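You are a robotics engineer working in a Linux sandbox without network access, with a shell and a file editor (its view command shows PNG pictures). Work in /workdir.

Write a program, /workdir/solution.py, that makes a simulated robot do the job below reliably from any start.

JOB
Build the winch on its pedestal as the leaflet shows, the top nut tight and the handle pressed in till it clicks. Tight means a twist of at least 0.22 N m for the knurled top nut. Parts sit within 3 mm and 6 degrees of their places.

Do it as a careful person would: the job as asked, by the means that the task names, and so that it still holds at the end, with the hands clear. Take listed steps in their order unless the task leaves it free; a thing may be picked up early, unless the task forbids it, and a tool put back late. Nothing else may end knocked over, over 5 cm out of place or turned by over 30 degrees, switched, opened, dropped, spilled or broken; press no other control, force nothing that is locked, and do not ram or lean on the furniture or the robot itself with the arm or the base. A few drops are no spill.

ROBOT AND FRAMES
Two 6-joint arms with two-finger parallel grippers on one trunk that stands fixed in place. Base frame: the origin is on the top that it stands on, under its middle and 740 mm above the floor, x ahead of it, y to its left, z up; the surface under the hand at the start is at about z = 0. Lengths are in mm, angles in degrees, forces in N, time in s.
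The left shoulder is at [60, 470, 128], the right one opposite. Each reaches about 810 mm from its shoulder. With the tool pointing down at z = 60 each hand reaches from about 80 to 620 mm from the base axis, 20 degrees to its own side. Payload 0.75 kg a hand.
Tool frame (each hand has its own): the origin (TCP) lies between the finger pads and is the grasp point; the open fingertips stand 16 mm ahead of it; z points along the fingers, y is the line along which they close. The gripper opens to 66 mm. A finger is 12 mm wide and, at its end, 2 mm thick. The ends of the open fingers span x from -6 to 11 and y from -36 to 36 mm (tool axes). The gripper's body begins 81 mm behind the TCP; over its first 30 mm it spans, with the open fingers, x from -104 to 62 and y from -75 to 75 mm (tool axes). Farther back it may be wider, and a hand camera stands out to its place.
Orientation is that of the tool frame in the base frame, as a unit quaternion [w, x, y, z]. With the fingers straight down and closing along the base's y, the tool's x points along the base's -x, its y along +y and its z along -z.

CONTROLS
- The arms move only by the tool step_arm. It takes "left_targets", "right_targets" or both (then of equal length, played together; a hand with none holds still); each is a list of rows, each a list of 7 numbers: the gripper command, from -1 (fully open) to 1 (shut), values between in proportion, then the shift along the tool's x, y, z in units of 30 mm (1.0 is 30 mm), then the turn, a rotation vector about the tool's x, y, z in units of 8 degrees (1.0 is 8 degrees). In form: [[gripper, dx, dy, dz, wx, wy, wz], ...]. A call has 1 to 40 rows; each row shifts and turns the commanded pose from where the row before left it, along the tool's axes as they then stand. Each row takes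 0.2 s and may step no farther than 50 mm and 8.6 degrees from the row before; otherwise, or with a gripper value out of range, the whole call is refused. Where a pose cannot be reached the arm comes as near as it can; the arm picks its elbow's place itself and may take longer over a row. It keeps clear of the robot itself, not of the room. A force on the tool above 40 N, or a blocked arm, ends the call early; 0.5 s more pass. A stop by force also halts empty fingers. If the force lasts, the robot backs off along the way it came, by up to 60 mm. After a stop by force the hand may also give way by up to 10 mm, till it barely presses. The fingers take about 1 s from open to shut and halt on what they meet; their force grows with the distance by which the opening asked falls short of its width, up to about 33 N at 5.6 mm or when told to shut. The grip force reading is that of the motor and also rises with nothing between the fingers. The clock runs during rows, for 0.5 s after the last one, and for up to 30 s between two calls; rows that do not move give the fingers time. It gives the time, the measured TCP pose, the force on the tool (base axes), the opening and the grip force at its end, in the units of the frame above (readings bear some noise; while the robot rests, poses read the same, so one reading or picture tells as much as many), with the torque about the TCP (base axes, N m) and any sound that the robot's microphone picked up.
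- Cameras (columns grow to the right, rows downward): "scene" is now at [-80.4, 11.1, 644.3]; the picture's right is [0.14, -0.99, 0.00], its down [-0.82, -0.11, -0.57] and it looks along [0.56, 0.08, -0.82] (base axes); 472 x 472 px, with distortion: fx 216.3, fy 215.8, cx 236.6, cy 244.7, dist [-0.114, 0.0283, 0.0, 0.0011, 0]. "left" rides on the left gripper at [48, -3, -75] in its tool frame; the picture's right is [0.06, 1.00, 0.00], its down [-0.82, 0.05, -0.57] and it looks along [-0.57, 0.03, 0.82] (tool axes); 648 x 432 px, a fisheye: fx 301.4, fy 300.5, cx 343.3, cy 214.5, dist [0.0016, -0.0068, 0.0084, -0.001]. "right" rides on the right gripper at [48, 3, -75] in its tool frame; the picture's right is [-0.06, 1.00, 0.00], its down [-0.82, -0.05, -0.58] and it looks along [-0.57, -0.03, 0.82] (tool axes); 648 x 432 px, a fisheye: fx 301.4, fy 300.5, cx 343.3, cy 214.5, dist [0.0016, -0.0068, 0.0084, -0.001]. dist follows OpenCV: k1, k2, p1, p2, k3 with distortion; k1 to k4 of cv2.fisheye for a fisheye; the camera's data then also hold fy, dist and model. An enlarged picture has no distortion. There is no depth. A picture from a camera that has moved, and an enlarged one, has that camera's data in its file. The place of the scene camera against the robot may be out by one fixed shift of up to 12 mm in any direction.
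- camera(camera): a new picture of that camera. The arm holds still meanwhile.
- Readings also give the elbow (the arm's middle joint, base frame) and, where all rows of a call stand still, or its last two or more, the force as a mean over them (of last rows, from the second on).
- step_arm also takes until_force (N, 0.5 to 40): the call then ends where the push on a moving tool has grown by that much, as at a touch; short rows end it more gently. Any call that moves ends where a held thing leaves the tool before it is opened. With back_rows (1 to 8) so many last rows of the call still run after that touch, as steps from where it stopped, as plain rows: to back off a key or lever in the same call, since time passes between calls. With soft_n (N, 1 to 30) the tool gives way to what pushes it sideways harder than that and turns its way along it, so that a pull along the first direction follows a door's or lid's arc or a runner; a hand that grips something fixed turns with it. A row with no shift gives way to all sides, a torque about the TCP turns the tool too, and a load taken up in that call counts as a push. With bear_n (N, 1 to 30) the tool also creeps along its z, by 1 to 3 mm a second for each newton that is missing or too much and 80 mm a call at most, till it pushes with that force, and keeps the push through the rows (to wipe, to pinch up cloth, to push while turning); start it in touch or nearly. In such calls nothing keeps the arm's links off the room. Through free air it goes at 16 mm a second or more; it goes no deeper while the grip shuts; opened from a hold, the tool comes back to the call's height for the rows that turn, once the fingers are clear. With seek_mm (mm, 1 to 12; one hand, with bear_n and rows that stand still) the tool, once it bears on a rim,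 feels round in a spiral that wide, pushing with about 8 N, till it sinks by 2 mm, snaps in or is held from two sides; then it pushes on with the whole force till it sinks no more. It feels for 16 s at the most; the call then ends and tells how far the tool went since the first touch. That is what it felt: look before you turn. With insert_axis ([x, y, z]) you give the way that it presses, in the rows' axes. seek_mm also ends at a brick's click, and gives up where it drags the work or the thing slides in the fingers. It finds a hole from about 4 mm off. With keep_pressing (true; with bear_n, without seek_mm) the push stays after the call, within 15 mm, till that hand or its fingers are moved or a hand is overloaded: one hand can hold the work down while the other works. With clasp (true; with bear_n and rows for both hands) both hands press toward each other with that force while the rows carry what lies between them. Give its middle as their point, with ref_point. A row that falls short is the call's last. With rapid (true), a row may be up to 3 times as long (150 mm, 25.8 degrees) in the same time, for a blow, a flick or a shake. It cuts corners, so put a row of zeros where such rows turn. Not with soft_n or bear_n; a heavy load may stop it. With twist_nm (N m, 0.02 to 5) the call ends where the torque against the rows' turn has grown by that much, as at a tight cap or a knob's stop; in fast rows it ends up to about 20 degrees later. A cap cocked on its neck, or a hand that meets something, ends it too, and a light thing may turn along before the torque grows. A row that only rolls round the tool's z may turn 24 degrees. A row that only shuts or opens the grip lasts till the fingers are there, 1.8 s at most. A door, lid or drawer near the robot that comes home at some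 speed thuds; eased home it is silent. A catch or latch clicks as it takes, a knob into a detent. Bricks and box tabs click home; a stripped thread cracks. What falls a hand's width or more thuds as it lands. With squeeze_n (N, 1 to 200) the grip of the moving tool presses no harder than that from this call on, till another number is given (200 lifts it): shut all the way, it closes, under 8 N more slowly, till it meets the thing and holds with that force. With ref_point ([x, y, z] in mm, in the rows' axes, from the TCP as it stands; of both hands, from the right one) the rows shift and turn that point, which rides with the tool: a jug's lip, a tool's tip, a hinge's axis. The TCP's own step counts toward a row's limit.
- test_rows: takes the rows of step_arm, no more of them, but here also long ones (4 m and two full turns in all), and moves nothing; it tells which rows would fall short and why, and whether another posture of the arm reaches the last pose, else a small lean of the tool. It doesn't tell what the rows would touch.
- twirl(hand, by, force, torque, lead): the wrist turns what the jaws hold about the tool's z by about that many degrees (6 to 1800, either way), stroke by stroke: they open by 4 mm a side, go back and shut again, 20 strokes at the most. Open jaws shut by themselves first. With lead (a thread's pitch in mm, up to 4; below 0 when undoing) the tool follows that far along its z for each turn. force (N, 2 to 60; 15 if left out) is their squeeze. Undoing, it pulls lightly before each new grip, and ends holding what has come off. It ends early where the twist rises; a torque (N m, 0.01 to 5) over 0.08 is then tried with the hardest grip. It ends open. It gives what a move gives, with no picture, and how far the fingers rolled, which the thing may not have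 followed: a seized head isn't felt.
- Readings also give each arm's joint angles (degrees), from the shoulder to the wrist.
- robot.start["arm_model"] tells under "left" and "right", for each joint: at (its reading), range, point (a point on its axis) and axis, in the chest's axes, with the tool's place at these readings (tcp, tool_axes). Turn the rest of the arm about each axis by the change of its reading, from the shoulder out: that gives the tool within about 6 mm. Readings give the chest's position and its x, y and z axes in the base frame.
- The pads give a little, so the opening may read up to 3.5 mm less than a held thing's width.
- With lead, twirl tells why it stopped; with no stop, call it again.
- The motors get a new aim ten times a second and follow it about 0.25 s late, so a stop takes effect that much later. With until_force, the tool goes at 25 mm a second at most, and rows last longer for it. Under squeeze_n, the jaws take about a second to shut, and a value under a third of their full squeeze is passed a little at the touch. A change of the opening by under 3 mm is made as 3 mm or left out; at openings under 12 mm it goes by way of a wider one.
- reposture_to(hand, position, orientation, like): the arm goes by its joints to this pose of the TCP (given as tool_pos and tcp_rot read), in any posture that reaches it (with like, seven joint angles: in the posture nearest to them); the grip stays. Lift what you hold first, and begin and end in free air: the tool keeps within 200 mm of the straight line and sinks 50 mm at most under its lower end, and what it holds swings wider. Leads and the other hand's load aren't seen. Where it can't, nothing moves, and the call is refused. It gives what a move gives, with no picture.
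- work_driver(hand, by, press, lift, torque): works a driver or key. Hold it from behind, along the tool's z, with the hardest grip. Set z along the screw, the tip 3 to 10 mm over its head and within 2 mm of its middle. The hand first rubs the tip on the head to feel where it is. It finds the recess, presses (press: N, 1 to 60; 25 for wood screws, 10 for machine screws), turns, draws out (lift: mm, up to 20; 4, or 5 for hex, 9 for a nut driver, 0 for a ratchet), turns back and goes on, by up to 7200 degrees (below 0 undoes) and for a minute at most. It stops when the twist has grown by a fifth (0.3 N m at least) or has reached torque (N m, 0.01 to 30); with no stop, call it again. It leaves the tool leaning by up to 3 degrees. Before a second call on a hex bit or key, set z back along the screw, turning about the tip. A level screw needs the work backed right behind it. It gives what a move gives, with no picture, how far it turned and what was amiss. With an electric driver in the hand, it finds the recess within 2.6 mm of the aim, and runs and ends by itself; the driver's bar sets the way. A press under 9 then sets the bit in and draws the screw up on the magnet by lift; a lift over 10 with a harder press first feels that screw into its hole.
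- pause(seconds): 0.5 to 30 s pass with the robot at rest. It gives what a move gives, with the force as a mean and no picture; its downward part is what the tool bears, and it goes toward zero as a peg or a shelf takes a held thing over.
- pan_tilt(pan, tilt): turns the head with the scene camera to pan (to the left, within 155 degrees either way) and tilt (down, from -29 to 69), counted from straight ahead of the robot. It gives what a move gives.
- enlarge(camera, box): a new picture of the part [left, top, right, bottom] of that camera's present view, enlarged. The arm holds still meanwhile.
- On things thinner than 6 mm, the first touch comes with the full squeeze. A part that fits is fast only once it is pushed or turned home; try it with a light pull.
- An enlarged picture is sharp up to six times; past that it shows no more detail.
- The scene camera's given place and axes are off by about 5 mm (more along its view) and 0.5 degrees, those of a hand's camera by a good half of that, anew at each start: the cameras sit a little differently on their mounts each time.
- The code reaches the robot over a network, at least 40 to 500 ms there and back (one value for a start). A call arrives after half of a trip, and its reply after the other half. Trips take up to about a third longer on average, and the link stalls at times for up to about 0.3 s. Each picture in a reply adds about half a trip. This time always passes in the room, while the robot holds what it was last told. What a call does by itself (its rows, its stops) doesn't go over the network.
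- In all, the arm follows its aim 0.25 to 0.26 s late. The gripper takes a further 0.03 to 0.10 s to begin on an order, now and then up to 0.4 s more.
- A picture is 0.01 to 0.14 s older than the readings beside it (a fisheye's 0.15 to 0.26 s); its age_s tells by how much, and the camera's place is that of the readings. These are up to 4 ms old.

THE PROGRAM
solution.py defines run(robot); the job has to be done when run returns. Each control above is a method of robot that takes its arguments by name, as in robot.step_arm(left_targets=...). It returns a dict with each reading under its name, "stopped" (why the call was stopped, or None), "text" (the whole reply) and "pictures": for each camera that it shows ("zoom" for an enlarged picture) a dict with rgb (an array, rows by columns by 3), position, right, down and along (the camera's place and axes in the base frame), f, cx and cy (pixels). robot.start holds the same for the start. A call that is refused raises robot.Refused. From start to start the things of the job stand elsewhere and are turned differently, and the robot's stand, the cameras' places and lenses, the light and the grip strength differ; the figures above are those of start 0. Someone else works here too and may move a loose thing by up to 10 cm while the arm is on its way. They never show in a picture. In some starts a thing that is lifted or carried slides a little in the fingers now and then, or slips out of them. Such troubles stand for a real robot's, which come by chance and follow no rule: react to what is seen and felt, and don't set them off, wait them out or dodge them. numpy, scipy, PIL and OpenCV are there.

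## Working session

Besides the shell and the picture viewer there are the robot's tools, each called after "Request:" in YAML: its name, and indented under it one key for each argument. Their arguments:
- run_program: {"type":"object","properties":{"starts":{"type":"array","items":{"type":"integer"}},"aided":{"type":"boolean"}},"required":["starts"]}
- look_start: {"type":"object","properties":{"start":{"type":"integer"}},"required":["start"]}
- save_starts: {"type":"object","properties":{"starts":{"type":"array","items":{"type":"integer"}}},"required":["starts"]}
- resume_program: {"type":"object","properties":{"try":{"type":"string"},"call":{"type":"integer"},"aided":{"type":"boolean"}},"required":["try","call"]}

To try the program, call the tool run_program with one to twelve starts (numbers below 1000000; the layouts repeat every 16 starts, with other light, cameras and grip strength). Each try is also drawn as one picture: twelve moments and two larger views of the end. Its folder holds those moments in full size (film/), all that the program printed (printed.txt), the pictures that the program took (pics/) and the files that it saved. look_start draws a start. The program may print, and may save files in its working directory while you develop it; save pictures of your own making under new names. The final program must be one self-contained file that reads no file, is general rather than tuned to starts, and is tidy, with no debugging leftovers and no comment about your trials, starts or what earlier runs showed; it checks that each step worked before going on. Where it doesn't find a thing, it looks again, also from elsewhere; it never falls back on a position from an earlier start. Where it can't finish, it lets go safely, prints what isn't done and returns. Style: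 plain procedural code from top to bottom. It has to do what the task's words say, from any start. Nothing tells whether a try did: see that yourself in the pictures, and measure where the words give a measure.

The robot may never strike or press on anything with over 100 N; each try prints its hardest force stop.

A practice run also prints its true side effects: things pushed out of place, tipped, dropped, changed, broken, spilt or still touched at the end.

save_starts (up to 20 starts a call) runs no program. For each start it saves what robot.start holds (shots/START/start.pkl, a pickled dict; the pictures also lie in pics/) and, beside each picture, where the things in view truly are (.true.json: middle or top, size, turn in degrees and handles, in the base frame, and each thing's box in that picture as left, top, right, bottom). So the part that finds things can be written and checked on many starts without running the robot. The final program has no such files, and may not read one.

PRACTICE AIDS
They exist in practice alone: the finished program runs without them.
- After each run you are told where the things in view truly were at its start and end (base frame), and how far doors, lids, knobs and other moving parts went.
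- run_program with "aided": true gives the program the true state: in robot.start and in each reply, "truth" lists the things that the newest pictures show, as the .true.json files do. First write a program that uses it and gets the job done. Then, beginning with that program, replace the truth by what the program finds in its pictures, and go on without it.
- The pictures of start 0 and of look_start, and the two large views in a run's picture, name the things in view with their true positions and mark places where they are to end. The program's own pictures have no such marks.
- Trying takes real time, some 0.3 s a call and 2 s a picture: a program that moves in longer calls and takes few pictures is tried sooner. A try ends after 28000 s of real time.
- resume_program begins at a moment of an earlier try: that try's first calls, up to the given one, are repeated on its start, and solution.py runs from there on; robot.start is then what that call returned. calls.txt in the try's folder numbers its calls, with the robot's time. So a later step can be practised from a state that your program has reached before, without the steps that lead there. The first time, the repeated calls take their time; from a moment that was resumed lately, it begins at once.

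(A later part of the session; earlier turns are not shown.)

```bash
cd /workdir && cat src/40_vision.py src/50_calibrate.py
```

```text
# ---------------------------------------------------------------- cameras

def given_pose(picture):
    m = shift(*picture['position'])
    u, _, v = np.linalg.svd(np.array([picture['right'], picture['down'], picture['along']], float).T)
    m[:3, :3] = u @ v
    return m


def project(picture, points):
    """The pixels of points given in the camera's own frame."""
    x, y, z = points[..., 0], points[..., 1], points[..., 2]
    k = picture.get('dist')
    if picture.get('model') == 'fisheye':
        r = np.hypot(x, y) + 1e-9
        angle = np.arctan2(r, z)
        scale = angle * np.polyval([k[3], k[2], k[1], k[0], 1], angle ** 2) / r
        u, v = x * scale, y * scale
    else:
        u, v = x / np.maximum(z, 1e-3), y / np.maximum(z, 1e-3)
        if k is not None:
            r2 = np.minimum(u * u + v * v, 4)
            scale = np.polyval([k[4], k[1], k[0], 1], r2)
            u, v = (u * scale + 2 * k[2] * u * v + k[3] * (r2 + 2 * u * u),
                    v * scale + 2 * k[3] * u * v + k[2] * (r2 + 2 * v * v))
    return np.stack([picture['f'] * u + picture['cx'], picture.get('fy', picture['f']) * v + picture['cy']], -1)


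def pixels(picture, points):
    """The pixels of points of the room."""
    return project(picture, carry(inv(picture['pose']), points))


def snap(camera, points=None, margin=10):
    """A new picture; with points (in the camera's own frame), an enlarged one that takes them in."""
    if points is None:
        reply = JOB['robot'].camera(camera=camera)
    else:
        whole = JOB['lens'][camera]
        size = np.array(whole['rgb'].shape[1::-1])
        spots = np.clip(project(whole, np.asarray(points, float)), 0, size)
        half = np.clip(np.ptp(spots, axis=0).max() / 2 + margin, 40, size.min() / 2)
        middle = np.clip((spots.min(0) + spots.max(0)) / 2, half, size - half)
        reply = JOB['robot'].enlarge(camera=camera, box=[int(v) for v in np.r_[middle - half, middle + half]])
    picture = dict(next(iter(reply['pictures'].values())), camera=camera)
    if camera in ARM:
        q = solve_chain(camera, given_pose(picture) @ inv(ARM[camera]['mount']))
        if joint_room(q) > -20:
            ARM[camera]['q'] = q
        picture.update(q=ARM[camera]['q'], width=ARM[camera]['width'], pose=camera_pose(camera, ARM[camera]['q']))
    else:
        picture['pose'] = JOB['head_error'] @ given_pose(picture)
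    note_picture(picture, reply)  #D
    return picture


def sample(image, spots):
    spots = spots.astype(np.float32)
    return cv2.remap(image, spots[..., 0], spots[..., 1], cv2.INTER_LINEAR, borderMode=cv2.BORDER_REPLICATE)


def tones(picture):
    """Log brightness and two colour differences, in which an edge is as strong in shade as in light."""
    if 'tones' not in picture:
        level = np.log(cv2.GaussianBlur(picture['rgb'].astype(np.float32), (0, 0), 1.0) + 4) / 2
        picture['tones'] = np.dstack([level.mean(2), 1.5 * (level[..., 0] - level[..., 1]), level[..., 1] - level[..., 2]])
    return picture['tones']


# ---------------------------------------------------------------- fitting a thing's edges to pictures
# Edges are rows of a point and the direction of the edge there, in the thing's own frame.

def circle(radius, z, centre=(0, 0), count=40):
    a = (np.arange(count) + 0.5) * 2 * np.pi / count
    return np.c_[centre[0] + radius * np.cos(a), centre[1] + radius * np.sin(a), np.full(count, z),
                 -np.sin(a), np.cos(a), np.zeros(count)]


def segment(a, b, count=8):
    a, b = np.array(a, float), np.array(b, float)
    return np.c_[a + (np.arange(count)[:, None] + 0.5) / count * (b - a), np.tile((b - a) / norm(b - a), (count, 1))]


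def polygon(corners, z, spacing=1.5):
    corners = np.c_[corners, np.full(len(corners), z)]
    return np.vstack([segment(a, b, 1 + int(norm(b - a) / spacing)) for a, b in zip(corners, np.roll(corners, -1, 0))])


def flanks(radius, low, high, eye, centre=(0, 0), count=10):
    """The two outlines of an upright cylinder, seen from the eye."""
    towards = eye[:2] - centre
    spread = np.degrees(np.arccos(min(radius / (norm(towards) + 1e-9), 1)))
    feet = [centre + radius * about(2, heading(towards) + s * spread)[:2, 0] for s in (-1, 1)]
    return np.vstack([segment([*foot, low], [*foot, high], count) for foot in feet])


def behind(points, eye, radius, low, high, centre=(0, 0)):
    """Which points an upright cylinder hides from the eye."""
    ray, start = eye - points[:, :3], points[:, :2] - centre
    a, b = (ray[:, :2] ** 2).sum(1) + 1e-9, (start * ray[:, :2]).sum(1)
    square = b * b - a * ((start ** 2).sum(1) - radius ** 2)
    root = np.sqrt(np.maximum(square, 0))
    levels = np.sort((np.array([low, high]) - points[:, 2:3]) / (ray[:, 2:] + 1e-9), axis=1)
    enter = np.maximum(np.maximum((-b - root) / a, levels[:, 0]), 0)
    return (square > 0) & (np.minimum(np.minimum((root - b) / a, levels[:, 1]), 1) > enter)


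def edge_pixels(picture, seen, edges):
    """Where edges lie in a picture, and their normals; seen is the thing's pose in the camera's frame."""
    spots = project(picture, carry(seen, edges[:, :3]))
    along = project(picture, carry(seen, edges[:, :3] + 0.1 * edges[:, 3:6])) - spots
    along /= norm(along, axis=1, keepdims=True) + 1e-12
    return spots, along[:, ::-1] * [-1, 1]


def uncovered(picture, spots, border=4):
    """Which pixels lie in the picture and are not behind the camera's own fingers."""
    height, width = picture['rgb'].shape[:2]
    inside = ((spots > border) & (spots < (width - border - 1, height - border - 1))).all(-1)
    if 'fingers' not in picture:
        picture['fingers'] = finger_mask(picture)
    return inside & (picture['fingers'][np.clip(spots[..., 1], 0, height - 1).astype(int),
                                        np.clip(spots[..., 0], 0, width - 1).astype(int)] == 0)


def nearest_edges(picture, spots, normals, reach):
    """How far along each normal the likeliest edge of the picture lies, and its strength."""
    steps = np.arange(-reach - 2, reach + 3.0)
    across = spots[:, None] + steps[:, None] * normals[:, None]
    strip = sum(sample(tones(picture), across + k * normals[:, None, ::-1] * [-1, 1]) for k in (-2, 0, 2)) / 3
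    slope = norm(strip[:, 2:] - strip[:, :-2], axis=2) / 2
    peaks = (slope[:, 1:-1] >= slope[:, 2:]) & (slope[:, 1:-1] > slope[:, :-2])
    score = peaks * np.sqrt(slope[:, 1:-1]) * np.exp(-(steps[2:-2] / reach) ** 2)
    rows, best = np.arange(len(spots)), score.argmax(1) + 1
    before, top, after = slope[rows, best - 1], slope[rows, best], slope[rows, best + 1]
    offset = steps[best + 1] + np.clip(0.5 * (before - after) / (before - 2 * top + after - 1e-12), -0.5, 0.5)
    return offset, top * (score.max(1) > 0)


def fit_edges(pictures, edges_from, seen_in, x, spread, reaches=(10, 6, 4, 3), prior=None):
    """Fits the numbers x so that a thing's edges lie on those of the pictures. seen_in(x, picture) is the thing's
    pose in the camera's frame, edges_from(eye, picture) its visible edges, spread how far x may be from the prior.
    Returns x, the share of the visible edges that were met, their number, and what the pictures tell about x."""
    x = np.array(x, float)
    prior = x.copy() if prior is None else prior
    stiffness = np.diag(1 / np.asarray(spread, float) ** 2)
    for reach in reaches:
        misses, effects, count = [np.zeros(0)], [np.zeros((0, len(x)))], 0
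        for picture in pictures:
            seen = seen_in(x, picture)
            edges = edges_from(inv(seen)[:3, 3], picture)
            spots, normals = edge_pixels(picture, seen, edges)
            keep = uncovered(picture, spots)
            if not keep.any():
                continue
            edges, spots, normals = edges[keep], spots[keep], normals[keep]
            offset, strength = nearest_edges(picture, spots, normals, reach)
            effect = slopes(lambda y: (project(picture, carry(seen_in(y, picture), edges[:, :3])) * normals).sum(1), x)[1]
            misses.append(-offset[strength > FAINTEST_EDGE])
            effects.append(effect[strength > FAINTEST_EDGE])
            count += len(edges)
        miss, effect, change = np.concatenate(misses), np.vstack(effects), np.zeros(len(x))
        for scale in np.linspace(reach / 2, reach / 5, 8):
            weight = 1 / (1 + ((miss + effect @ change) / scale) ** 2) ** 2
            told = effect.T @ (effect * weight[:, None])
            change = -np.linalg.solve(told + stiffness, effect.T @ (weight * miss) + stiffness @ (x - prior))
        x += change
    return x, (abs(miss + effect @ change) < 1.2).sum() / max(count, 1), count, told


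def slide_to_match(picture, guesses, edges, reach):
    """Of some guesses at a thing's pose in the camera's frame, the one that matches the picture best when it is
    slid by up to reach pixels. Returns its index, the slide and the match."""
    shrink = max(1.0, reach / 30)
    key = ('ridges', round(shrink, 1))
    shrink = key[1]
    if key not in picture:
        small = cv2.resize(tones(picture), None, fx=1 / shrink, fy=1 / shrink, interpolation=cv2.INTER_AREA)
        small = cv2.GaussianBlur(small, (0, 0), 1.0)
        free = uncovered(picture, (np.dstack(np.meshgrid(*map(np.arange, small.shape[1::-1]))) + 0.5) * shrink)
        gx, gy = cv2.Sobel(small, -1, 1, 0) / 8, cv2.Sobel(small, -1, 0, 1) / 8
        picture[key] = []
        for a in np.arange(8) * np.pi / 8:
            ridge = norm(gx * np.float32(np.cos(a)) + gy * np.float32(np.sin(a)), axis=2)
            ridge /= ridge + 0.02
            picture[key].append(np.pad((ridge - cv2.GaussianBlur(ridge, (0, 0), 6)) * free, 70))
    ridges, r = picture[key], int(reach / shrink) + 1
    best = None
    for index, seen in enumerate(guesses):
        spots, normals = edge_pixels(picture, seen, edges)
        match = np.zeros((2 * r + 1, 2 * r + 1), np.float32)
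        corners = np.round((spots + 0.5) / shrink - 0.5).astype(int) + 70 - r
        for (u, v), k in zip(corners, np.round(heading(normals) / 22.5).astype(int) % 8):
            if 0 <= u < ridges[k].shape[1] - 2 * r and 0 <= v < ridges[k].shape[0] - 2 * r:
                match += ridges[k][v:v + 2 * r + 1, u:u + 2 * r + 1]
        v, u = np.unravel_index(match.argmax(), match.shape)
        if best is None or match[v, u] / len(edges) > best[2]:
            best = index, np.array([u - r, v - r]) * shrink, match[v, u] / len(edges)
    return best


# ---------------------------------------------------------------- learning where the hands truly are

def finger_mask(picture):
    """The pixels that the camera's own fingers may cover."""
    mask = np.zeros(picture['rgb'].shape[:2], np.uint8)
    if picture['camera'] in ARM:
        arm = ARM[picture['camera']]
        for side in (-1, 1):
            corners = [(x, side * (picture['width'] / 2 + y), z) for x, y, z in
                       ((-1.9, 0, 16), (8.1, 0, 16), (8.1, 1.5, 16), (-24, 6, -45), (22, 6, -45), (22, 26, -45), (-24, 26, -45))]
            points = np.array([np.linspace(a, b, 8) for a, b in itertools.combinations(corners, 2)]).reshape(-1, 3)
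            spots = np.clip(project(picture, carry(inv(arm['eye']), points)), -5000, 5000)
            cv2.fillConvexPoly(mask, cv2.convexHull(spots.astype(np.int32)), 1)
        size = 3 + 2 * int(picture['f'] * arm['eye_doubt'] / 100)
        mask = cv2.dilate(mask, np.ones((size, size), np.uint8))
    return mask


def pedestal_edges(eye, picture=None):
    plate = np.array([(79.6, 84.6, 19.2), (-79.6, 84.6, 19.2), (-79.6, -84.6, 19.2), (79.6, -84.6, 19.2)])
    edges = [segment(a, b, 20) for a, b in zip(plate, np.roll(plate, -1, 0)) if (eye - (a + b) / 2)[:2] @ (a + b)[:2] < 0]
    edges += [circle(3.45, 20.5, (x, y), 14) for x in (-67, 67) for y in (-72, 72)]
    edges += [circle(3.45, 25, 52 * about(2, a)[:2, 0], 14) for a in (0, -40, 140, 180)]
    edges += [circle(61.9, 24.4, count=50), flanks(15, 85, 165, eye, count=14), flanks(18, 28, 47, eye, count=3)]
    edges += [circle(radius, 37.6, boss, 13) for boss in BOSSES for radius in (9, 5.14)]
    if eye[2] > POST_TOP + 30:
        edges += [circle(13.73, POST_TOP, count=20), circle(9.65, POST_TOP, count=20), circle(8.39, 181.5, count=20)]
    edges = np.vstack(edges)
    return edges[~behind(edges, eye, 14.4, 20, 175) & ~behind(edges, eye, 17.5, 20, 49)]


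def pedestal_seen(h, q, errors):
    """The pedestal's pose in a camera's frame, as a shift and turn from the expected one."""
    return six_of(inv(camera_pose(h, q, errors)) @ JOB['pedestal'])


def viewing_poses(h, target, width, distances, elevations, rolls=24, azimuths=18):
    """Reachable and clear joint readings from which a hand's camera looks at a point."""
    d, e, a, r = (v.ravel() for v in np.meshgrid(distances, elevations, np.arange(azimuths) * 360 / azimuths,
                                                 np.arange(rolls) * 360 / rolls))
    cameras = shift(*target) @ about(2, a) @ about(1, -90 - e) @ about(2, r) @ shift(0, 0, -d) @ about(0, -8)
    q = joints_for(h, cameras @ inv(ARM[h]['eye']))
    q = q[joint_room(q) > 6]
    q = q[np.linspace(0, len(q) - 1, min(len(q), 400)).astype(int)]
    return q[clearance(h, q, width, all_obstacles(), ARM[h]['load']) > 30]


def sight_pedestal(h):
    """Finds the pedestal in a new picture and improves the arm's model by it."""
    arm = ARM[h]
    seen = inv(camera_pose(h, arm['q'])) @ JOB['pedestal']
    edges = pedestal_edges(inv(seen)[:3, 3])
    effect = slopes(lambda e: gap(seen, inv(camera_pose(h, arm['q'], e)) @ JOB['pedestal'], (0, 0, 50)), arm['errors'])[1]
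    doubt = np.sqrt(np.diag(effect @ inv(arm['knowledge']) @ effect.T))
    angle = (2.2 * norm(doubt[:2]) + 3) / norm(seen[:3, 3])
    picture = snap(h, carry(seen, edges[:, :3]), 8 + 300 * angle)
    seen = inv(picture['pose']) @ JOB['pedestal']
    middle = carry(seen, edges[:, :3].mean(0))
    rolls = np.linspace(-1, 1, 1 + 2 * int(doubt[5] + 0.5)) * 2 * doubt[5] * (doubt[5] >= 0.5)
    guesses = [pose(np.r_[0, 0, 0, middle / norm(middle) * roll]) @ seen for roll in rolls]
    index, slide, _ = slide_to_match(picture, guesses, edges, min(angle * picture['f'], 150))
    axis = np.cross(middle, middle + np.r_[slide * middle[2] / picture['f'], 0]) / (middle @ middle)
    seen = pose(np.r_[0, 0, 0, np.degrees(axis)]) @ guesses[index]
    x, share, count, told = fit_edges([picture], pedestal_edges, lambda x, _: nudged(seen, x, (0, 0, 50)), np.zeros(6),
                                      [15] * 3 + [3] * 3, (12, 8, 5, 4, 3))
    note('sight', h, doubt, slide, x, share, count)  #D
    note_fit(picture, nudged(seen, x, (0, 0, 50)), pedestal_edges)  #D
    if share < 0.5 or count < 150:
        return False
    spread = 9 * inv(told + 1e-3 * np.eye(6)) + np.diag([0.15, 0.15, 0.3, 0.1, 0.1, 0.1]) ** 2
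    arm['sightings'].append((picture['q'], nudged(seen, x, (0, 0, 50)), np.linalg.cholesky(inv(spread)).T))
    fit_arm(h)
    return True


def fit_arm(h):
    """The errors of an arm's readings that best explain all its sightings of the pedestal."""
    arm = ARM[h]
    q, seen, weight = (np.array(v) for v in zip(*arm['sightings']))

    def misses(errors):
        expected = inv(camera_pose(h, q, errors)) @ JOB['pedestal']
        turned = Rotation.from_matrix((expected @ inv(seen))[:, :3, :3]).as_rotvec(degrees=True)
        off = np.c_[carry(expected, (0, 0, 50)) - carry(seen, (0, 0, 50)), turned]
        return np.r_[np.einsum('nij,nj->ni', weight, off).ravel(), errors / ERROR_SPREAD]
    result = least_squares(misses, arm['errors'], loss='soft_l1', f_scale=2.0)
    arm['errors'], arm['knowledge'] = result.x, result.jac.T @ result.jac + 0.2 * np.diag(ERROR_SPREAD ** -2.0)
    note('arm', h, result.x, np.sqrt(np.mean(result.fun ** 2)))  #D


def calibrate(h):
    """The joint readings are degrees off. Pictures of the pedestal from the most telling postures show by how much."""
    arm = ARM[h]
    centre = carry(JOB['pedestal'], (0, 0, 60))
    options = viewing_poses(h, centre, 66, (240, 310, 400), (35, 50, 65, 80), 12, 12)
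    effects = []
    for q in options:
        seen = inv(camera_pose(h, q)) @ JOB['pedestal']
        effect = slopes(lambda e: gap(seen, inv(camera_pose(h, q, e)) @ JOB['pedestal'], (0, 0, 50)), arm['errors'])[1]
        effects.append(effect / np.array([0.3, 0.3, 0.7, 0.25, 0.25, 0.15])[:, None])
    effects = np.array(effects)
    worth = np.zeros(len(options))
    for attempt in range(20):
        if len(arm['sightings']) >= 11:
            return
        gain = np.linalg.slogdet(np.eye(6) + effects @ inv(arm['knowledge']) @ effects.transpose(0, 2, 1))[1]
        best = (gain * (1 - abs(options - arm['q']).max(1) / 700) + worth).argmax()
        worth[best] = -1e3
        travel(h, options[best], 3)
        sight_pedestal(h)
    if len(arm['sightings']) < 7:
        raise Trouble('the %s camera does not see the pedestal well' % h)


def finger_edges(eye, picture):
    half = picture['width'] / 2
    return np.vstack([segment((a[0], s * (half + a[1]), a[2]), (b[0], s * (half + b[1]), b[2]), count)[1:last]
                      for s in (-1, 1) for a, b, count, last in (((8.1, -0.1, 16), (-1.9, -0.1, 15.9), 14, 13),
                                                                 ((-1.9, -0.1, 15.9), (-18.35, 4.5, -30), 30, 20),
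                                                                 ((8.1, 1.5, 16), (15.75, 16, -20), 24, 14))])


def find_fingers(h):
    """Finds the camera's seat on the hand from pictures of the fingers at three openings."""
    arm = ARM[h]
    seen = inv(arm['mount'])
    pictures = []
    for width in (14, 40, 66):
        set_fingers(h, width)
        picture = snap(h, carry(seen, [(0, width / 2 + 10, 20), (0, -width / 2 - 10, 20), (10, 0, -10)]), 15)
        picture['fingers'] = np.zeros(picture['rgb'].shape[:2], np.uint8)
        pictures.append(picture)
    slide = slide_to_match(picture, [seen], finger_edges(None, picture), 45)[1]
    seen = shift(*slide * seen[2, 3] / picture['f'], 0) @ seen
    x, share, _, _ = fit_edges(pictures, finger_edges, lambda x, _: nudged(seen, x), np.zeros(6), [4] * 3 + [0.15] * 3,
                               (20, 14, 9, 6, 4, 3))
    note('fingers', h, six_of(arm['mount'] @ nudged(seen, x)), share)  #D
    for picture in pictures: note_fit(picture, nudged(seen, x), finger_edges)  #D
    if share > 0.7:
        arm['eye'], arm['eye_doubt'] = inv(nudged(seen, x)), 0.8
    return share > 0.7


def wake_up(robot):
    JOB.clear()
    JOB.update(robot=robot, lens=robot.start['pictures'], head_error=np.eye(4), fixtures=[], things=[])
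    for h in HANDS:
        ARM[h] = dict(errors=np.zeros(15), knowledge=np.diag(ERROR_SPREAD ** -2.0), sightings=[], grip=-1.0,
                      load=None, adrift=True, eye_doubt=7)
    take_readings(robot.start)
    for h, arm in ARM.items():
        arm['mount'] = arm['eye'] = inv(arm['tool']) @ given_pose(JOB['lens'][h])
        arm['sag'] = droop(h, arm['q'])[0]
        arm['aim'] = arm['q'] + arm['sag']
```

```bash
cd /workdir && cat src/60_parts.py src/70_plan.py src/80_handle.py
```

```text
# ---------------------------------------------------------------- the parts' shapes

def height_of(kind):
    return max(z for _, z in KINDS[kind]['section'])


def radius_of(kind):
    return max(r for r, _ in KINDS[kind]['section'])


def both_sides(half):
    return np.array(half + [(x, -y) for x, y in half[::-1]], float)


def carry_edges(m, edges):
    return np.c_[carry(m, edges[:, :3]), edges[:, 3:6] @ m[:3, :3].T]


def hidden_by(kind, points, eye):
    """Which points the body of a round part hides from the eye, all in the part's frame."""
    shape = KINDS[kind]
    if 'body' not in shape:
        body = np.zeros((1400, 700), np.uint8)
        cut = shape['section'] + [(0, 0)] * (shape['section'][0][0] == 0)
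        cv2.fillPoly(body, [np.round(np.array(cut) * 10 + (0, 10)).astype(np.int32)], 1)
        shape['body'] = cv2.erode(body, np.ones((3, 3), np.uint8))
    ray = eye - points[:, :3]
    steps = points[:, None, :3] + np.geomspace(0.4, 130, 36)[:, None] * (ray / norm(ray, axis=1, keepdims=True))[:, None]
    return shape['body'][np.clip(steps[..., 2] * 10 + 10.5, 0, 1399).astype(int),
                         np.clip(norm(steps[..., :2], axis=2) * 10 + 0.5, 0, 699).astype(int)].any(1)


def part_edges(kind, eye):
    """The edges of a part that can be seen from the eye, in the part's frame."""
    section = KINDS[kind]['section']
    if kind == 'pawl':
        return np.vstack([polygon(both_sides(PAWL_TOP), 14, 0.7), polygon(both_sides(PAWL_SIDE), 13.3, 2.5)])
    if kind == 'gear':
        tooth = np.array([(12.7, -1.8, 0), (16, -0.72, 0), (16, 0.72, 0), (12.7, 1.8, 0)])
        outline = carry(about(2, np.arange(16) * 22.5), tooth).reshape(-1, 3)[:, :2]
        return np.vstack([polygon(outline, 12, 2), circle(4.25, 12)])
    edges = [circle(r, z, count=40 if z > 0 else 20) for r, z in section if r > 0]
    edges += [flanks(r, z1, z0, eye, count=int(2 + (z0 - z1) / 3)) for (r, z0), (r1, z1) in zip(section, section[1:])
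              if r == r1 and z0 > z1 + 8]
    edges = np.vstack(edges)
    edges = edges[~hidden_by(kind, edges, eye)]
    if kind == 'drum':
        edges = np.vstack([edges] + [carry_edges(shift(x, y, 99) @ about(2, turn), polygon(both_sides(rim), 0))
                                     for x, y, turn in DRUM_POCKETS for rim in POCKET_RIMS])
    if kind == 'feeder':
        edges = np.vstack([edges] + [segment((24, s * 8, 4), (49, s * 5.3, 4), 14) for s in (-1, 1)]
                          + [segment((56.5, -5, 8), (56.5, 5, 8), 6)])
    return edges


def part_blocks(kind, at):
    """A part as obstacles."""
    x, y, z = at[:3, 3]
    turn = heading(at[:, 0])
    if lean_of(at) > 30:
        middle = carry(at, (0, 0, height_of(kind) / 2))
        return [block(*middle[:2], radius_of(kind), middle[2] + radius_of(kind), heading(at[:, 2]), height_of(kind) / 2)]
    if kind == 'pawl':
        return [block(x, y, 4, z + 14, turn, 4.5)]
    section = KINDS[kind]['section']
    blocks = [block(x, y, r, z + top) for r, top in section
              if not any(r1 >= r and top1 >= top and (r1, top1) != (r, top) for r1, top1 in section)]
    if kind == 'drum':
        blocks += [block(*carry(at, (px, py, 0))[:2], 6.7, z + 99, turn, 4.5) for px, py, _ in DRUM_POCKETS]
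    if kind == 'feeder':
        blocks.append(block(*carry(at, (38, 0, 0))[:2], 7, z + 9, turn, 13))
    return blocks


def part_balls(kind):
    """Balls that stand for a part in the hand."""
    balls = [(*point[:3], 0) for r, z in KINDS[kind]['section'] for point in circle(r, z, count=4 + int(r / 2))]
    balls += [(0, 0, z, 8) for z in range(8, height_of(kind) - 20, 12)]
    return np.array(balls + [(x, 0, 4, 5) for x in (30, 42, 53)] * (kind == 'feeder'), float)


def all_obstacles(without=None):
    return JOB['fixtures'] + [b for thing in JOB['things'] if thing is not without and thing['state'] != 'held'
                              for b in part_blocks(thing['kind'], thing['pose'])]


def pedestal_blocks():
    at = JOB['pedestal']
    x, y, turn = *at[:2, 3], heading(at[:, 0])
    return ([block(x, y, 3, 20, turn, 77, 82), block(x, y, 62, 25), block(x, y, 18, 50), block(x, y, 15, POST_TOP)]
            + [block(*carry(at, (*boss, 0))[:2], 9, 37.6) for boss in BOSSES]
            + [block(*carry(at, (px, py, 0))[:2], 6.7, 37.5, turn + pt, 4.5) for px, py, pt in BASE_POCKETS])


# ---------------------------------------------------------------- measuring a part

def picture_of(h, kind, at, margin=12):
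    """An enlarged picture of a part that is expected at this pose."""
    r, top = radius_of(kind) + margin, height_of(kind)
    outline = np.vstack([circle(r, top + margin / 2, count=12), circle(r, max(top - 40, -margin / 2), count=12)])
    if kind == 'feeder':
        outline = np.vstack([outline, circle(margin, 5, (55, 0), 6)])
    return snap(h, carry(inv(camera_pose(h, ARM[h]['q'])) @ at, outline[:, :3]), 0)


def measure(pictures, kind, guess, spread, search=0, turns=(0,), pivot=None):
    """A part's pose from pictures, and the share of its edges that were met. spread is how far the guess may be out,
    along and about the part's own axes; search (mm) and turns widen the first look."""
    pivot = (0, 0, height_of(kind)) if pivot is None else pivot
    picture = pictures[-1]
    view = inv(picture['pose'])
    scale = picture['f'] / carry(view @ guess, pivot)[2]

    def edges_at(at):
        def visible(eye, _=None):
            edges = part_edges(kind, eye)
            to_post = inv(JOB['pedestal']) @ at
            return edges[~behind(carry(to_post, edges[:, :3]), carry(to_post, eye), 14.8, 0, POST_TOP)]
        return visible

    def changed(x):
        return start @ shift(*pivot) @ pose(x) @ shift(*-np.array(pivot))
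    start = guess
    if search:
        guesses = [guess @ about(2, turn) for turn in turns]
        edges = edges_at(guess)(carry(inv(guess), picture['pose'][:3, 3]))
        index, slide, _ = slide_to_match(picture, [view @ g for g in guesses], edges, search * scale)
        start = guesses[index]
        effect = slopes(lambda x: pixels(picture, carry(changed(np.r_[x, 0, 0, 0]), pivot)), np.zeros(3))[1] * spread[:3]
        start = changed(np.r_[spread[:3] * (np.linalg.pinv(effect) @ slide), 0, 0, 0])
    x, share, count, told = fit_edges(pictures, edges_at(start), lambda x, p: inv(p['pose']) @ changed(x), np.zeros(6),
                                      np.array(spread) / 4, (9, 6, 4, 3, 3))
    for p in pictures: note_fit(p, inv(p['pose']) @ changed(x), edges_at(start), '%s %.2f' % (kind, share))  #D
    note('measure', kind, gap(guess, changed(x), pivot), share, count)  #D
    return changed(x), share * (count >= 20)


# ---------------------------------------------------------------- choosing grips

def grip_pose(kind, lean, turn):
    """The hand's pose in a part's frame: the camera side toward the heading turn, the fingers leaning that way, and
    the middle of as much pad as reaches over the part on the part's axis."""
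    hand = about(1, -lean) @ about(0, 180)
    if kind == 'drum':
        return about(2, turn) @ shift(0, 0, 66) @ hand @ shift(-3, 0, -7)
    u, v = (w.ravel() for w in np.meshgrid(np.linspace(0, 1, 21), np.linspace(0, 1, 33)))
    pad = np.outer((1 - u) * (1 - v), PAD[0]) + np.outer(u * (1 - v), PAD[1]) + np.outer(u * v, PAD[2]) + np.outer((1 - u) * v, PAD[3])
    pad = carry(hand, np.insert(pad, 1, 0, axis=1))
    lowest, bite = pad[:, 2].min(), KINDS[kind]['bite']
    middle = np.average(pad[:, 0], weights=(pad[:, 2] < lowest + bite) * (1 - v))
    return about(2, turn) @ shift(-middle, 0, height_of(kind) - bite - lowest) @ hand


def opening_for(kind):
    return min(KINDS[kind]['width'] + 11, 66)


def backed_off(kind, hand, distance):
    """A gripping pose drawn back along the way by which the fingers come and go."""
    if kind == 'drum':
        return hand @ shift(0, 0, -1.5 * distance)
    return shift(0, 0, distance) @ hand


def ease(h, hands, width, obstacles):
    """How well an arm does at each row of hand poses: the clearance and the joints' room, or far below zero."""
    q = joints_for(h, hands)
    room = np.minimum(joint_room(q), (q[..., 2] - 22) / 2).min(1)
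    score = np.full(len(q), -99.0)
    ok = np.nan_to_num(room, nan=-1) > 2
    if ok.any():
        clear = clearance(h, q[ok].reshape(-1, 6), width, obstacles, tips=4, alone=True).reshape(ok.sum(), -1).min(1)
        score[ok] = np.where(clear > 4, np.minimum(clear, 12) + 0.25 * np.minimum(room[ok], 20), clear - 50)
    return score


def pick_ease(h, thing, at, grips):
    kind = thing['kind']
    hands = np.stack([backed_off(kind, at @ grips, d) for d in (0, 15, 35)], 1)
    return ease(h, hands, opening_for(kind), all_obstacles(thing))


def place_ease(h, thing, step, hands):
    """How well the hand does from the entry down to these seated poses, and how high it has to let go."""
    kind = thing['kind']
    obstacles = all_obstacles(thing)
    entry = step['rim'] - step['seat'][2, 3]
    score = np.full(len(hands), -99.0)
    release = np.zeros(len(hands))
    for height in step['release']:
        todo = np.flatnonzero(score < 0)
        if len(todo):
            levels = np.r_[np.linspace(height, entry + 14, 2 + int(entry / 30))]
            way = [shift(0, 0, z) @ hands[todo] for z in levels] + [backed_off(kind, shift(0, 0, height) @ hands[todo], 25)]
            score[todo] = ease(h, np.stack(way, 1), KINDS[kind]['width'] + 6, obstacles)
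            release[todo] = height
    return np.where(score > 0, np.maximum(score - 0.2 * release, 0.1), score), release


def place_options(h, thing, step):
    """For each lean and heading of the grip, the best way to put the part in: (score, seat, release)."""
    kind = thing['kind']
    options = {}
    for lean in KINDS[kind]['leans']:
        for turn in KINDS[kind].get('turns', (None,)):
            seats = step['seat'] @ about(2, np.arange(0, 360, 15) if turn is None else np.zeros(1))
            score, release = place_ease(h, thing, step, seats @ grip_pose(kind, lean, turn or 0))
            best = score.argmax()
            if score[best] > 0:
                options[lean, turn] = score[best] - 0.5 * KINDS[kind]['leans'].index(lean), seats[best], release[best]
    return options


def pick_option(h, thing, at, lean, turn):
    """The best way to take a part that lies at this pose with a given grip: (score, its pose turned to suit)."""
    poses = at @ about(2, np.arange(0, 360, 10) if turn is None else np.zeros(1))
    score = pick_ease(h, thing, poses, grip_pose(thing['kind'], lean, turn or 0))
    return score.max(), poses[score.argmax()]


def direct_plan(thing, at, places):
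    """The best way to take a part from this pose and put it in with one and the same grip."""
    best = None
    for h in HANDS:
        for (lean, turn), (score, seat, release) in places[h].items():
            taking, turned = pick_option(h, thing, at, lean, turn)
            if taking > 0 and (best is None or score + taking > best['score']):
                best = dict(score=score + taking, hand=h, lean=lean, turn=turn, at=turned, seat=seat, release=release)
    return best


def relay_plan(thing, places):
    """A way to set a part down where a hand can take it again and put it in."""
    kind = thing['kind']
    grips = []
    for h in HANDS:
        for lean in sorted({*KINDS[kind]['leans'], *(() if kind == 'drum' else (0, -15, 15, -45))}):
            for turn in KINDS[kind].get('turns', (None,)):
                score, turned = pick_option(h, thing, thing['pose'], lean, turn)
                if score > 0:
                    grips.append((score - abs(lean) / 20, h, lean, turn, turned))
    grips = [g for h in HANDS for g in sorted((g for g in grips if g[1] == h), key=lambda g: -g[0])[:4]]
    spots = np.array([(x, y, 0, 0) for x in range(140, 520, 25) for y in range(-300, 480, 25)], float)
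    free = distances(spots + (0, 0, 1e4, 0), [b[:6] + [2e4] for b in all_obstacles(thing)]) - radius_of(kind)
    free = np.where(free > 80, 80, free) - 35 * (kind == 'feeder')
    merit = free - 0.25 * np.max([norm(spots[:, :2] - SHOULDER[h][:2], axis=1) for h in HANDS], 0)
    best, tried = None, []
    for k in np.argsort(-merit):
        if free[k] < 12 or any(norm(spots[k] - other) < 45 for other in tried):
            continue
        tried.append(spots[k])
        for yaw in range(0, 360, 45) if 'turns' in KINDS[kind] else (0,):
            at = shift(*spots[k, :3]) @ about(2, yaw)
            onward = direct_plan(thing, at, places)
            for score, h, lean, turn, turned in grips if onward else ():
                setting, seat = pick_option(h, thing, at, lean, turn)
                total = score + setting + onward['score']
                if setting > 0 and (best is None or total > best['score']):
                    best = dict(score=total, hand=h, lean=lean, turn=turn, at=turned, seat=seat, relay=True)
        if len(tried) >= (4 if best else 25):
            break
    return best


# ---------------------------------------------------------------- taking and putting

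def face(h, point, distances=(150, 190), elevations=(85, 70, 55), near=None):
    """Takes a hand to where its camera looks at a point from close by, in a posture like the one given."""
    options = viewing_poses(h, point, ARM[h]['width'], distances, elevations)
    if not len(options):
        raise Trouble('the %s camera cannot get a look' % h)
    eyes = camera_pose(h, options)[:, :3, 3] - point
    steep = eyes[:, 2] / norm(eyes, axis=1)
    near = ARM[h]['q'] if near is None else near
    travel(h, options[(abs(options - near).max(1) / 100 - 3 * steep + norm(eyes, axis=1) / 200).argmin()])


def examine(h, thing, search):
    """Measures a loose part from where the hand is. Tells whether it is there."""
    kind = thing['kind']
    turns = {'pawl': range(0, 360, 8), 'feeder': range(0, 360, 4), 'gear': np.arange(0, 22.5, 2.5),
             'drum': range(0, 180, 3)}.get(kind, (0,)) if search > 5 or kind in ('gear', 'drum') else (0,)
    picture = picture_of(h, kind, thing['pose'], search + 4)
    yaw = 8 if kind in ('pawl', 'feeder', 'gear', 'drum') else 0.01
    found, share = measure([picture], kind, thing['pose'], np.array([search, search, 0.6, 0.01, 0.01, yaw]), search, turns)
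    if share > 0.5:
        thing['pose'] = found
    return share > 0.5


def held_pose(h):
    return hand_pose(h) @ ARM[h]['holds']


def hold(h, thing, holds):
    """Notes what a hand holds, and its pose in the hand's frame."""
    balls = part_balls(thing['kind'])
    ARM[h].update(holds=holds, load=np.c_[carry(holds, balls[:, :3]), balls[:, 3]])
    thing['state'] = 'held'


def take(h, thing, plan):
    kind = thing['kind']
    grip = grip_pose(kind, plan['lean'], plan['turn'] or 0)

    def goal():
        turned = heading(plan['at'][:, 0]) - heading(thing['pose'][:, 0]) if plan['turn'] is None else 0
        return thing['pose'] @ about(2, turned) @ grip
    park(OTHER[h])
    ARM[h]['grip'] = -1.0
    face(h, carry(thing['pose'], (0, 0, height_of(kind))), near=joints_for(h, goal()))
    if not examine(h, thing, 10):
        raise Trouble('the %s is not where it was' % kind)
    set_fingers(h, opening_for(kind))
    travel(h, joints_for(h, backed_off(kind, goal(), 30)))
    if not examine(h, thing, 3):
        raise Trouble('the %s is not where it was' % kind)
    glide(h, backed_off(kind, goal(), KINDS[kind]['bite'] + 5))
    settle(h, backed_off(kind, goal(), KINDS[kind]['bite'] + 4), (3, 0, 14), 1.5, 2, tries=3)
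    glide(h, backed_off(kind, goal(), 1.5))
    settle(h, goal(), (3, 0, 14), 0.7, 0.7, 1.0)
    note('at grip', *DBG['settle'])  #D
    set_fingers(h, 0)
    holds = inv(hand_pose(h)) @ thing['pose']
    holds = shift(0, -carry(holds, (0, 0, height_of(kind)))[1], 0) @ holds
    if plan['turn'] is None:
        holds = holds @ about(2, heading((inv(holds) @ inv(grip))[:, 0]))
    note('gripped', kind, ARM[h]['width'], ARM[h]['reply'][h + '_finger_force'], six_of(grip @ holds))  #D
    hold(h, thing, holds)
    glide(h, shift(0, 0, plan.get('lift', 25)) @ hand_pose(h), 0.3)
    note('lifted', ARM[h]['width'])  #D


def check_hold(h, thing):
    """Measures where a part sits in the fingers now."""
    kind = thing['kind']
    guess = held_pose(h)
    picture = picture_of(h, kind, guess, 6)
    yaw = 3 if kind in ('pawl', 'feeder', 'gear', 'drum') else 0.01
    found, share = measure([picture], kind, held_pose(h), np.array([3, 3, 1.5, 2, 2, yaw]), 3,
                           np.arange(-10, 12, 2.5) if kind == 'gear' else (0,))
    if share > 0.4:
        hold(h, thing, inv(picture['pose'] @ inv(ARM[h]['eye'])) @ found)
    return share


def let_go(h, thing, at, extra=8):
    set_fingers(h, min(KINDS[thing['kind']]['width'] + extra, 66))
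    thing.update(pose=at, state='loose')
    ARM[h]['load'] = None
    ARM[h]['sag'] = droop(h, ARM[h]['q'])[0]


def press_down(h, goal, point, tries=4):
    """Lowers the hand toward a pose, pushing no more than lightly. Returns how far short it stays."""
    arm = ARM[h]
    free = arm['sag'].copy()
    rate = slopes(lambda q: carry(hand_pose(h, q), point), arm['q'])[1]
    for attempt in range(tries):
        short = carry(hand_pose(h), point)[2] - carry(goal, point)[2]
        if short < 0.8:
            break
        creep(h, shift(0, 0, max(short - 3, 0)) @ goal, point, np.array([0.5, 0.5, 0.7, 0.8, 0.8, 0.8]))
        wound = rate @ (arm['sag'] - free)
        arm['sag'] = free + (arm['sag'] - free) * min(1, 2.5 / (norm(wound) + 1e-9))
        note('  press', gap(goal, hand_pose(h), point), wound, ARM[h]['reply'][h + '_force'])  #D
    short = carry(hand_pose(h), point)[2] - carry(goal, point)[2]
    if short > 1.5:
        arm['sag'] = free
    return short


def put_in(h, thing, step, plan):
    arm = ARM[h]
    seat = plan['seat']
    entry = step['rim'] - seat[2, 3]

    def hand_at(height, aside=(0, 0)):
        return shift(*aside, height) @ seat @ inv(arm['holds'])
    travel(h, joints_for(h, hand_at(entry + 14)))
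    check_hold(h, thing)
    foot = arm['holds'][:3, 3]
    depth = max(entry - 5, plan['release'])
    for aside in SEARCH_PATTERN:
        glide(h, hand_at(entry + 3, aside), 0.3, 0)
        settle(h, hand_at(entry + 2, aside), foot, 0.4, 1.0, 0.7)
        note('over', *DBG['settle'])  #D
        picture_of(h, thing['kind'], held_pose(h), 15)  #D
        if press_down(h, hand_at(depth, aside), foot, 6) < 1.5:
            break
    else:
        raise Trouble('the %s does not go in' % thing['kind'])
    if depth > plan['release'] + 1:
        glide(h, hand_at(plan['release'] + 2, aside), 0.15)
        note('slid', press_down(h, hand_at(plan['release'], aside), foot))
    let_go(h, thing, seat)
    thing['state'] = 'built'
    glide(h, backed_off(thing['kind'], hand_pose(h), 30), 0.3)


def set_down(h, thing, plan):
    arm = ARM[h]
    goal = plan['seat'] @ inv(arm['holds'])
    travel(h, joints_for(h, shift(0, 0, 15) @ goal))
    check_hold(h, thing)
    goal = plan['seat'] @ inv(arm['holds'])
    settle(h, shift(0, 0, 5) @ goal, arm['holds'][:3, 3], 3, 1.5, 1, 5)
    press_down(h, shift(0, 0, -1) @ goal, arm['holds'][:3, 3])
    at = held_pose(h)
    let_go(h, thing, shift(at[0, 3], at[1, 3], 0) @ about(2, heading(at[:, 0])), 11)
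    glide(h, backed_off(thing['kind'], hand_pose(h), 30), 0.3)


def fit_part(step):
    kind = step['kind']
    loose = [t for t in JOB['things'] if t['kind'] == kind and t['state'] == 'loose']
    for attempt in range(3):
        places = {h: place_options(h, loose[0], step) for h in HANDS}
        plans = [(direct_plan(thing, thing['pose'], places), thing) for thing in loose]
        if not any(plan for plan, _ in plans):
            plans = [(relay_plan(thing, places), thing) for thing in loose[:1]]
        if not any(plan for plan, _ in plans):
            raise Trouble('no way to bring the %s in' % kind)
        plan, thing = max((p for p in plans if p[0]), key=lambda p: p[0]['score'])
        note('PLAN', kind, thing['pose'][:3, 3], {k: v for k, v in plan.items() if k not in ('at', 'seat')}, heading(plan['at'][:, 0]), heading(plan['seat'][:, 0]))  #D
        take(plan['hand'], thing, plan)
        if 'relay' not in plan:
            put_in(plan['hand'], thing, step, plan)
            return plan['hand'], thing
        set_down(plan['hand'], thing, plan)
```

```bash
cd /workdir && cat t/aid.py t/m2.py dev/debug.py dev/fake.py dev/ld.py dev/mont.py build.py; ls runs; tail -30 runs/013_start2/log.txt
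```

```text
NAMES={'gear pin':'pin','drum washer':'washer','roller cage':'cage','stripper ring':'ring','feeder arm':'feeder','knurled top nut':'nut'}
def truth_pedestal(robot):
    tr={t['name']:t for t in robot.start['truth']}
    ped=np.round((np.array(tr['drum washer']['centre'])+[-115,304,0]-[330,0,0])/50)*50+[330,0,0]
    JOB['pedestal']=shift(ped[0],ped[1],0); x,y=ped[:2]
    JOB['fixtures']=pedestal_blocks()+[block(x+335,y+6,5,270,0,95,215),block(-40,0,60,700),block(300,0,5,120,0,600,800)]
    return ped
def truth_things(truth):
    JOB['things']=[]
    for t in truth:
        k=NAMES.get(t['name'],t['name'])
        if k in KINDS:
            M=shift(t['centre'][0],t['centre'][1],t['foot_top_z'][0])@about(2,t['yaw'])
            if k=='feeder': M=M@about(2,-90)@shift(-17,0,0)
            JOB['things'].append(dict(kind=k,pose=M,state='loose'))
        elif 'handle' in k: JOB['fixtures'].append(block(*t['centre'][:2],18,t['foot_top_z'][1],t['yaw'],100))
    x,y=JOB['pedestal'][:2,3]+(115,-304)
    JOB['fixtures']+=[block(x,y+114,1,17,0,27,69),block(x,y,1,6,0,27,45),block(x,y+13,1,12,0,27,3),block(x,y-10,1,12,0,27,3),block(x,y+159,16,40)]
def show_truth(robot,h,names):
    T=robot.camera(camera=h).get('truth')
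    for t in T:
        if NAMES.get(t['name'],t['name']) in names and norm(np.array(t['centre'][:2])-JOB['pedestal'][:2,3])<130: note('TRUTH',t['name'],np.array(t['centre'])-JOB['pedestal'][:3,3],t['yaw'],t['tilt'],t['foot_top_z'])
def save_state(name='state.pkl'):
    pickle.dump(({h:dict(ARM[h],reply=None) for h in HANDS},{k:v for k,v in JOB.items() if k!='robot'},DBG['calls']),open(name,'wb'))
def load_state(robot,path):
    A,J,_=pickle.load(open(path,'rb')); JOB.update(J,robot=robot)
    for h in HANDS: ARM[h]=A[h]
    if 'left_tool_pos' in robot.start: take_readings(robot.start)
def steps():
    P=JOB['pedestal']; S=[]
    S+=[dict(kind='pin',seat=P@shift(*b,25),rim=37.6,release=(1,)) for b in BOSSES]
    S+=[dict(kind='gear',seat=P@shift(*b,37.6),rim=55,release=(1,)) for b in BOSSES]
    S+=[dict(kind='pawl',seat=P@shift(x,y,27)@about(2,t),rim=37.5,release=(4.5,)) for x,y,t in BASE_POCKETS]
    S+=[dict(kind=k,seat=P@shift(0,0,z),rim=POST_TOP,release=(2,10,20,35,50)) for k,z in (('washer',50),('cage',55),('spacer',79),('cage',89))]
    S+=[dict(kind='drum',seat=P@shift(0,0,26),rim=POST_TOP,release=(2,))]
    return S
def run(robot):
    wake_up(robot); ped=truth_pedestal(robot)
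    for h in HANDS: park(h)
    A=pickle.load(open('/workdir/runs/012_start2/arms.pkl','rb'))
    for h in HANDS:
        find_fingers(h); ARM[h].update({k:A[h][k] for k in('errors','knowledge','sightings')})
    tr={}
    for p in pickle.load(open('/workdir/runs/007_start2/data.pkl','rb'))['pics']:
        for t in p['truth'] or []: tr[(t['name'],tuple(t['centre']))]=t
    JOB['fixtures'].pop(); truth_things(tr.values())
    for i,step in enumerate(steps()):
        save_state('state%d.pkl'%i)
        h,thing=fit_part(step); show_truth(robot,h,[step['kind']])
        picture_of(h,step['kind'],step['seat'],20)
    save_state()
import numpy as np, pickle, time, os, sys, cv2
np.set_printoptions(precision=2,suppress=True,linewidth=220)
DBG={'pics':[],'log':None,'t':0,'n':0,'truth':None,'calls':0,'keep':True,'fits':0}
def _sol():
    f=sys._getframe(2)
    return f.f_globals
def note(*a):
    if DBG['log'] is None: DBG['log']=open('log.txt','a'); DBG['t0']=time.time()
    print('[%4d %4.0f p%d]'%(DBG['t'],time.time()-DBG['t0'],DBG['n']),*[np.round(x,2) if isinstance(x,(float,np.floating)) else x for x in a],file=DBG['log'],flush=True)
def note_call(h,reply):
    DBG['t']=reply['time_s']; DBG['calls']+=1
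    if reply['stopped']: note('STOPPED',h,reply['stopped'],'|',reply['text'][:300])
    for l in reply['text'].split('\n'):
        if 'sound' in l.lower() or 'heard' in l.lower(): note('SOUND',l)
def note_settle(h,k,miss):
    DBG['settle']=(k,miss)
    if DBG.get('verbose'): note('  settle',k,miss)
def note_picture(p,reply):
    p['n']=DBG['n']; DBG['n']+=1
    if reply.get('truth'): DBG['truth']=reply['truth']; p['truth']=reply['truth']
    if DBG['keep']:
        os.makedirs('pk',exist_ok=True); pickle.dump(p,open('pk/%03d.pkl'%p['n'],'wb'))
def note_fit(p,seen,edges_from,tag=''):
    g=sys._getframe(1).f_globals
    if not DBG.get('draw',True): return
    E=edges_from(np.linalg.inv(seen)[:3,3],p); u=g['project'](p,g['carry'](seen,E[:,:3])); ok=g['uncovered'](p,u)
    im=p.setdefault('drawn',(255*(p['rgb']/255.)**.7).astype(np.uint8)[:,:,::-1].copy())
    for x,k in zip(u,ok):
        if np.abs(x).max()<5000: cv2.circle(im,(int(x[0]*16),int(x[1]*16)),14,(255,0,255) if k else (0,0,255),-1,cv2.LINE_AA,4)
    cv2.putText(im,'%d %s'%(p['n'],tag),(3,16),0,0.6,(0,255,255),1,cv2.LINE_AA)
    os.makedirs('fit',exist_ok=True); cv2.imwrite('fit/%03d.jpg'%p['n'],im,[cv2.IMWRITE_JPEG_QUALITY,90])
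"""a crude stand-in for the robot (no pictures), to shake out planner bugs"""
import pickle,sys,os,numpy as np
os.makedirs('/tmp/fk',exist_ok=True); os.chdir('/tmp/fk')
if os.path.exists('log.txt'): os.remove('log.txt')
G={'__name__':'sol'}; exec(compile(open('/workdir/solution.py').read(),'solution.py','exec'),G); globals().update({k:v for k,v in G.items() if k!='__name__'})
class Robot:
    def __init__(s,n): s.start=pickle.load(open(f'/workdir/shots/{n}/start.pkl','rb'))
import pickle,glob
from mont import mont
def rdir(run,start=None): return sorted(glob.glob(f'/workdir/runs/{int(run):03d}_start{"*" if start is None else start}'))[0]
def pk(run,start,n): return pickle.load(open(rdir(run,start)+'/pk/%03d.pkl'%n,'rb'))
import sys,cv2,numpy as np,pickle,glob
def mont(ims,cols,size=None,out='/workdir/v/a.png',gam=1.0,labels=None):
    o=[]
    for i,im in enumerate(ims):
        if size:
            s=size/max(im.shape[:2]); im=cv2.resize(im,None,fx=s,fy=s,interpolation=cv2.INTER_AREA if s<1 else cv2.INTER_CUBIC)
        im=(255*(im/255.)**gam).astype(np.uint8)[:,:,::-1].copy()
        if labels: cv2.putText(im,str(labels[i]),(3,14),0,0.5,(0,255,255),1,cv2.LINE_AA)
        o.append(im)
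    H=max(i.shape[0] for i in o); W=max(i.shape[1] for i in o)
    rows=(len(o)+cols-1)//cols; C=np.zeros((rows*H,cols*W,3),np.uint8)
    for i,im in enumerate(o): C[i//cols*H:i//cols*H+im.shape[0],i%cols*W:i%cols*W+im.shape[1]]=im
    cv2.imwrite(out,C)
def load(n):
    return pickle.load(open(glob.glob(f'/workdir/runs/{int(n):03d}_*')[0]+'/data.pkl','rb'))
from base import proj
def rect(p,C,O,ex,ey,xr,yr,ppm=8,grid=10,gam=0.7):
    xs=np.arange(xr[0],xr[1],1/ppm); ys=np.arange(yr[1],yr[0],-1/ppm)
    X=np.array(O,float)+xs[None,:,None]*np.array(ex,float)+ys[:,None,None]*np.array(ey,float)
    U=proj(p,X,C).astype(np.float32)
    im=cv2.remap(p['rgb'],U[...,0],U[...,1],cv2.INTER_CUBIC)
    im=(255*(im/255.)**gam).astype(np.uint8); ov=im.copy()
    for x in np.arange(np.ceil(xr[0]/grid)*grid,xr[1],grid):
        u=int(round((x-xr[0])*ppm)); cv2.line(ov,(u,0),(u,im.shape[0]),(0,0,255),1); cv2.putText(im,'%g'%x,(u+2,im.shape[0]-4),0,0.35,(255,255,255),1,cv2.LINE_AA)
    for y in np.arange(np.ceil(yr[0]/grid)*grid,yr[1],grid):
        v=int(round((yr[1]-y)*ppm)); cv2.line(ov,(0,v),(im.shape[1],v),(0,0,255),1); cv2.putText(im,'%g'%y,(2,v-2),0,0.35,(255,255,255),1,cv2.LINE_AA)
    return cv2.addWeighted(im,0.7,ov,0.3,0)
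def side(p,C,O,xr,yr,**k):
    d=C[:2,3]-np.array(O[:2]); d/=np.linalg.norm(d)
    return rect(p,C,O,[-d[1],d[0],0],[0,0,1],xr,yr,**k)
def plot(series,W=480,H=360,title=''):
    im=np.full((H,W,3),255,np.uint8); X=np.concatenate([s[0] for s in series]); Y=np.concatenate([s[1] for s in series])
    x0,x1,y0,y1=X.min(),X.max()+1e-9,Y.min(),Y.max()+1e-9
    f=lambda x,y:(int(40+(x-x0)/(x1-x0)*(W-50)),int(H-20-(y-y0)/(y1-y0)*(H-40)))
    for v in np.linspace(y0,y1,7): cv2.line(im,f(x0,v),f(x1,v),(220,220,220)); cv2.putText(im,'%.2f'%v,(0,f(x0,v)[1]),0,.35,(0,0,0))
    for v in np.linspace(x0,x1,7): cv2.line(im,f(v,y0),f(v,y1),(220,220,220)); cv2.putText(im,'%.1f'%v,(f(v,y0)[0]-12,H-5),0,.35,(0,0,0))
    for (x,y),c in zip(series,[(255,0,0),(0,0,255),(0,160,0),(200,120,0),(160,0,160),(0,160,160)]*3):
        p=[f(a,b) for a,b in zip(x,y)]; cv2.polylines(im,[np.array(p)],False,c,1,cv2.LINE_AA)
        for u in p: cv2.circle(im,u,2,c,-1)
    cv2.putText(im,title,(60,12),0,.45,(0,0,0)); return im
"""python build.py [main.py] [--final]: joins src/NN_*.py (and a test main) into solution.py"""
import sys,glob
final='--final' in sys.argv; mains=[a for a in sys.argv[1:] if not a.startswith('--')]
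txt=''.join(open(f).read() for f in sorted(glob.glob('/workdir/src/[0-9]*.py')))
if final: txt=''.join(l for l in txt.splitlines(True) if not l.rstrip().endswith('#D')).rstrip()+'\n'
else:
    txt=txt.replace('from debug import *','import sys; sys.path.insert(0,"/workdir/dev")\nimport debug, importlib; importlib.reload(debug)\nfrom debug import *')
    open('/workdir/dev/lib.py','w').write(txt)
    txt+=''.join(open(m).read()+'\n' for m in mains)
open('/workdir/solution.py','w').write(txt); compile(txt,'solution.py','exec'); print(len(txt.splitlines()),'lines')
002_start1
003_start0
004_start0
005_start0
006_start0
007_start2
008_start0
008_start2
008_start7
009_start0
010_start0
011_start0
012_start2
012_start3
012_start4
013_start2
[  11    0 p3] fingers left [ 2.11  2.26 -1.89  0.07 -0.07 -0.05] 0.91
[  17    3 p6] fingers right [ 0.22  3.9  -0.71 -0.15  0.02 -0.07] 0.92
[  17    3 p6] PLAN pin [ 319. -367.    0.] {'score': np.float64(29.798692253918844), 'hand': 'right', 'lean': 40, 'turn': None, 'release': np.float64(1.0)} 167.0 -30.0
[  20    5 p7] measure pin [ 0.49  0.02  0.05 -0.    0.   -0.  ] 0.93 110
[  24    6 p8] measure pin [-0.14 -0.16  0.04 -0.    0.   -0.  ] 0.94 112
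[  28    7 p8] at grip 1 [ 0.06 -0.19 -0.7   0.1   0.17 -0.03]
[  30    8 p8] gripped pin 6.2 32.9 [0.15 0.04 1.13 0.07 0.08 0.  ]
[  32    8 p8] lifted 6.2
```

View /workdir/start0/pics/000_scene.png

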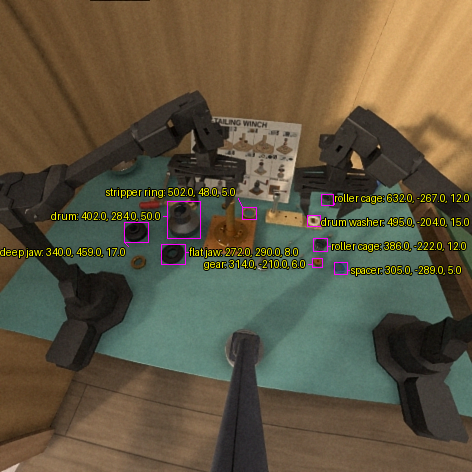

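```bash
cd /workdir && ls runs/013_start2 runs/007_start2 v | head -80; cat runs/013_start2/calls.txt | tail -8
```

```text
runs/007_start2:
calls.txt
data.pkl
film
film.png
pics
printed.txt
solution.py

runs/013_start2:
calls.txt
film
film.png
fit
log.txt
pics
pk
printed.txt
solution.py
state0.pkl

v:
a.png
b.png
c.png
lay0.png
lay1.png
lay2.png
lay3.png
leaf.png
19 23.1 s step_arm
20 24.9 s step_arm
21 25.2 s enlarge
22 26.7 s step_arm
23 27.9 s step_arm
24 28.9 s step_arm
25 30.5 s step_arm
26 32.1 s step_arm
```

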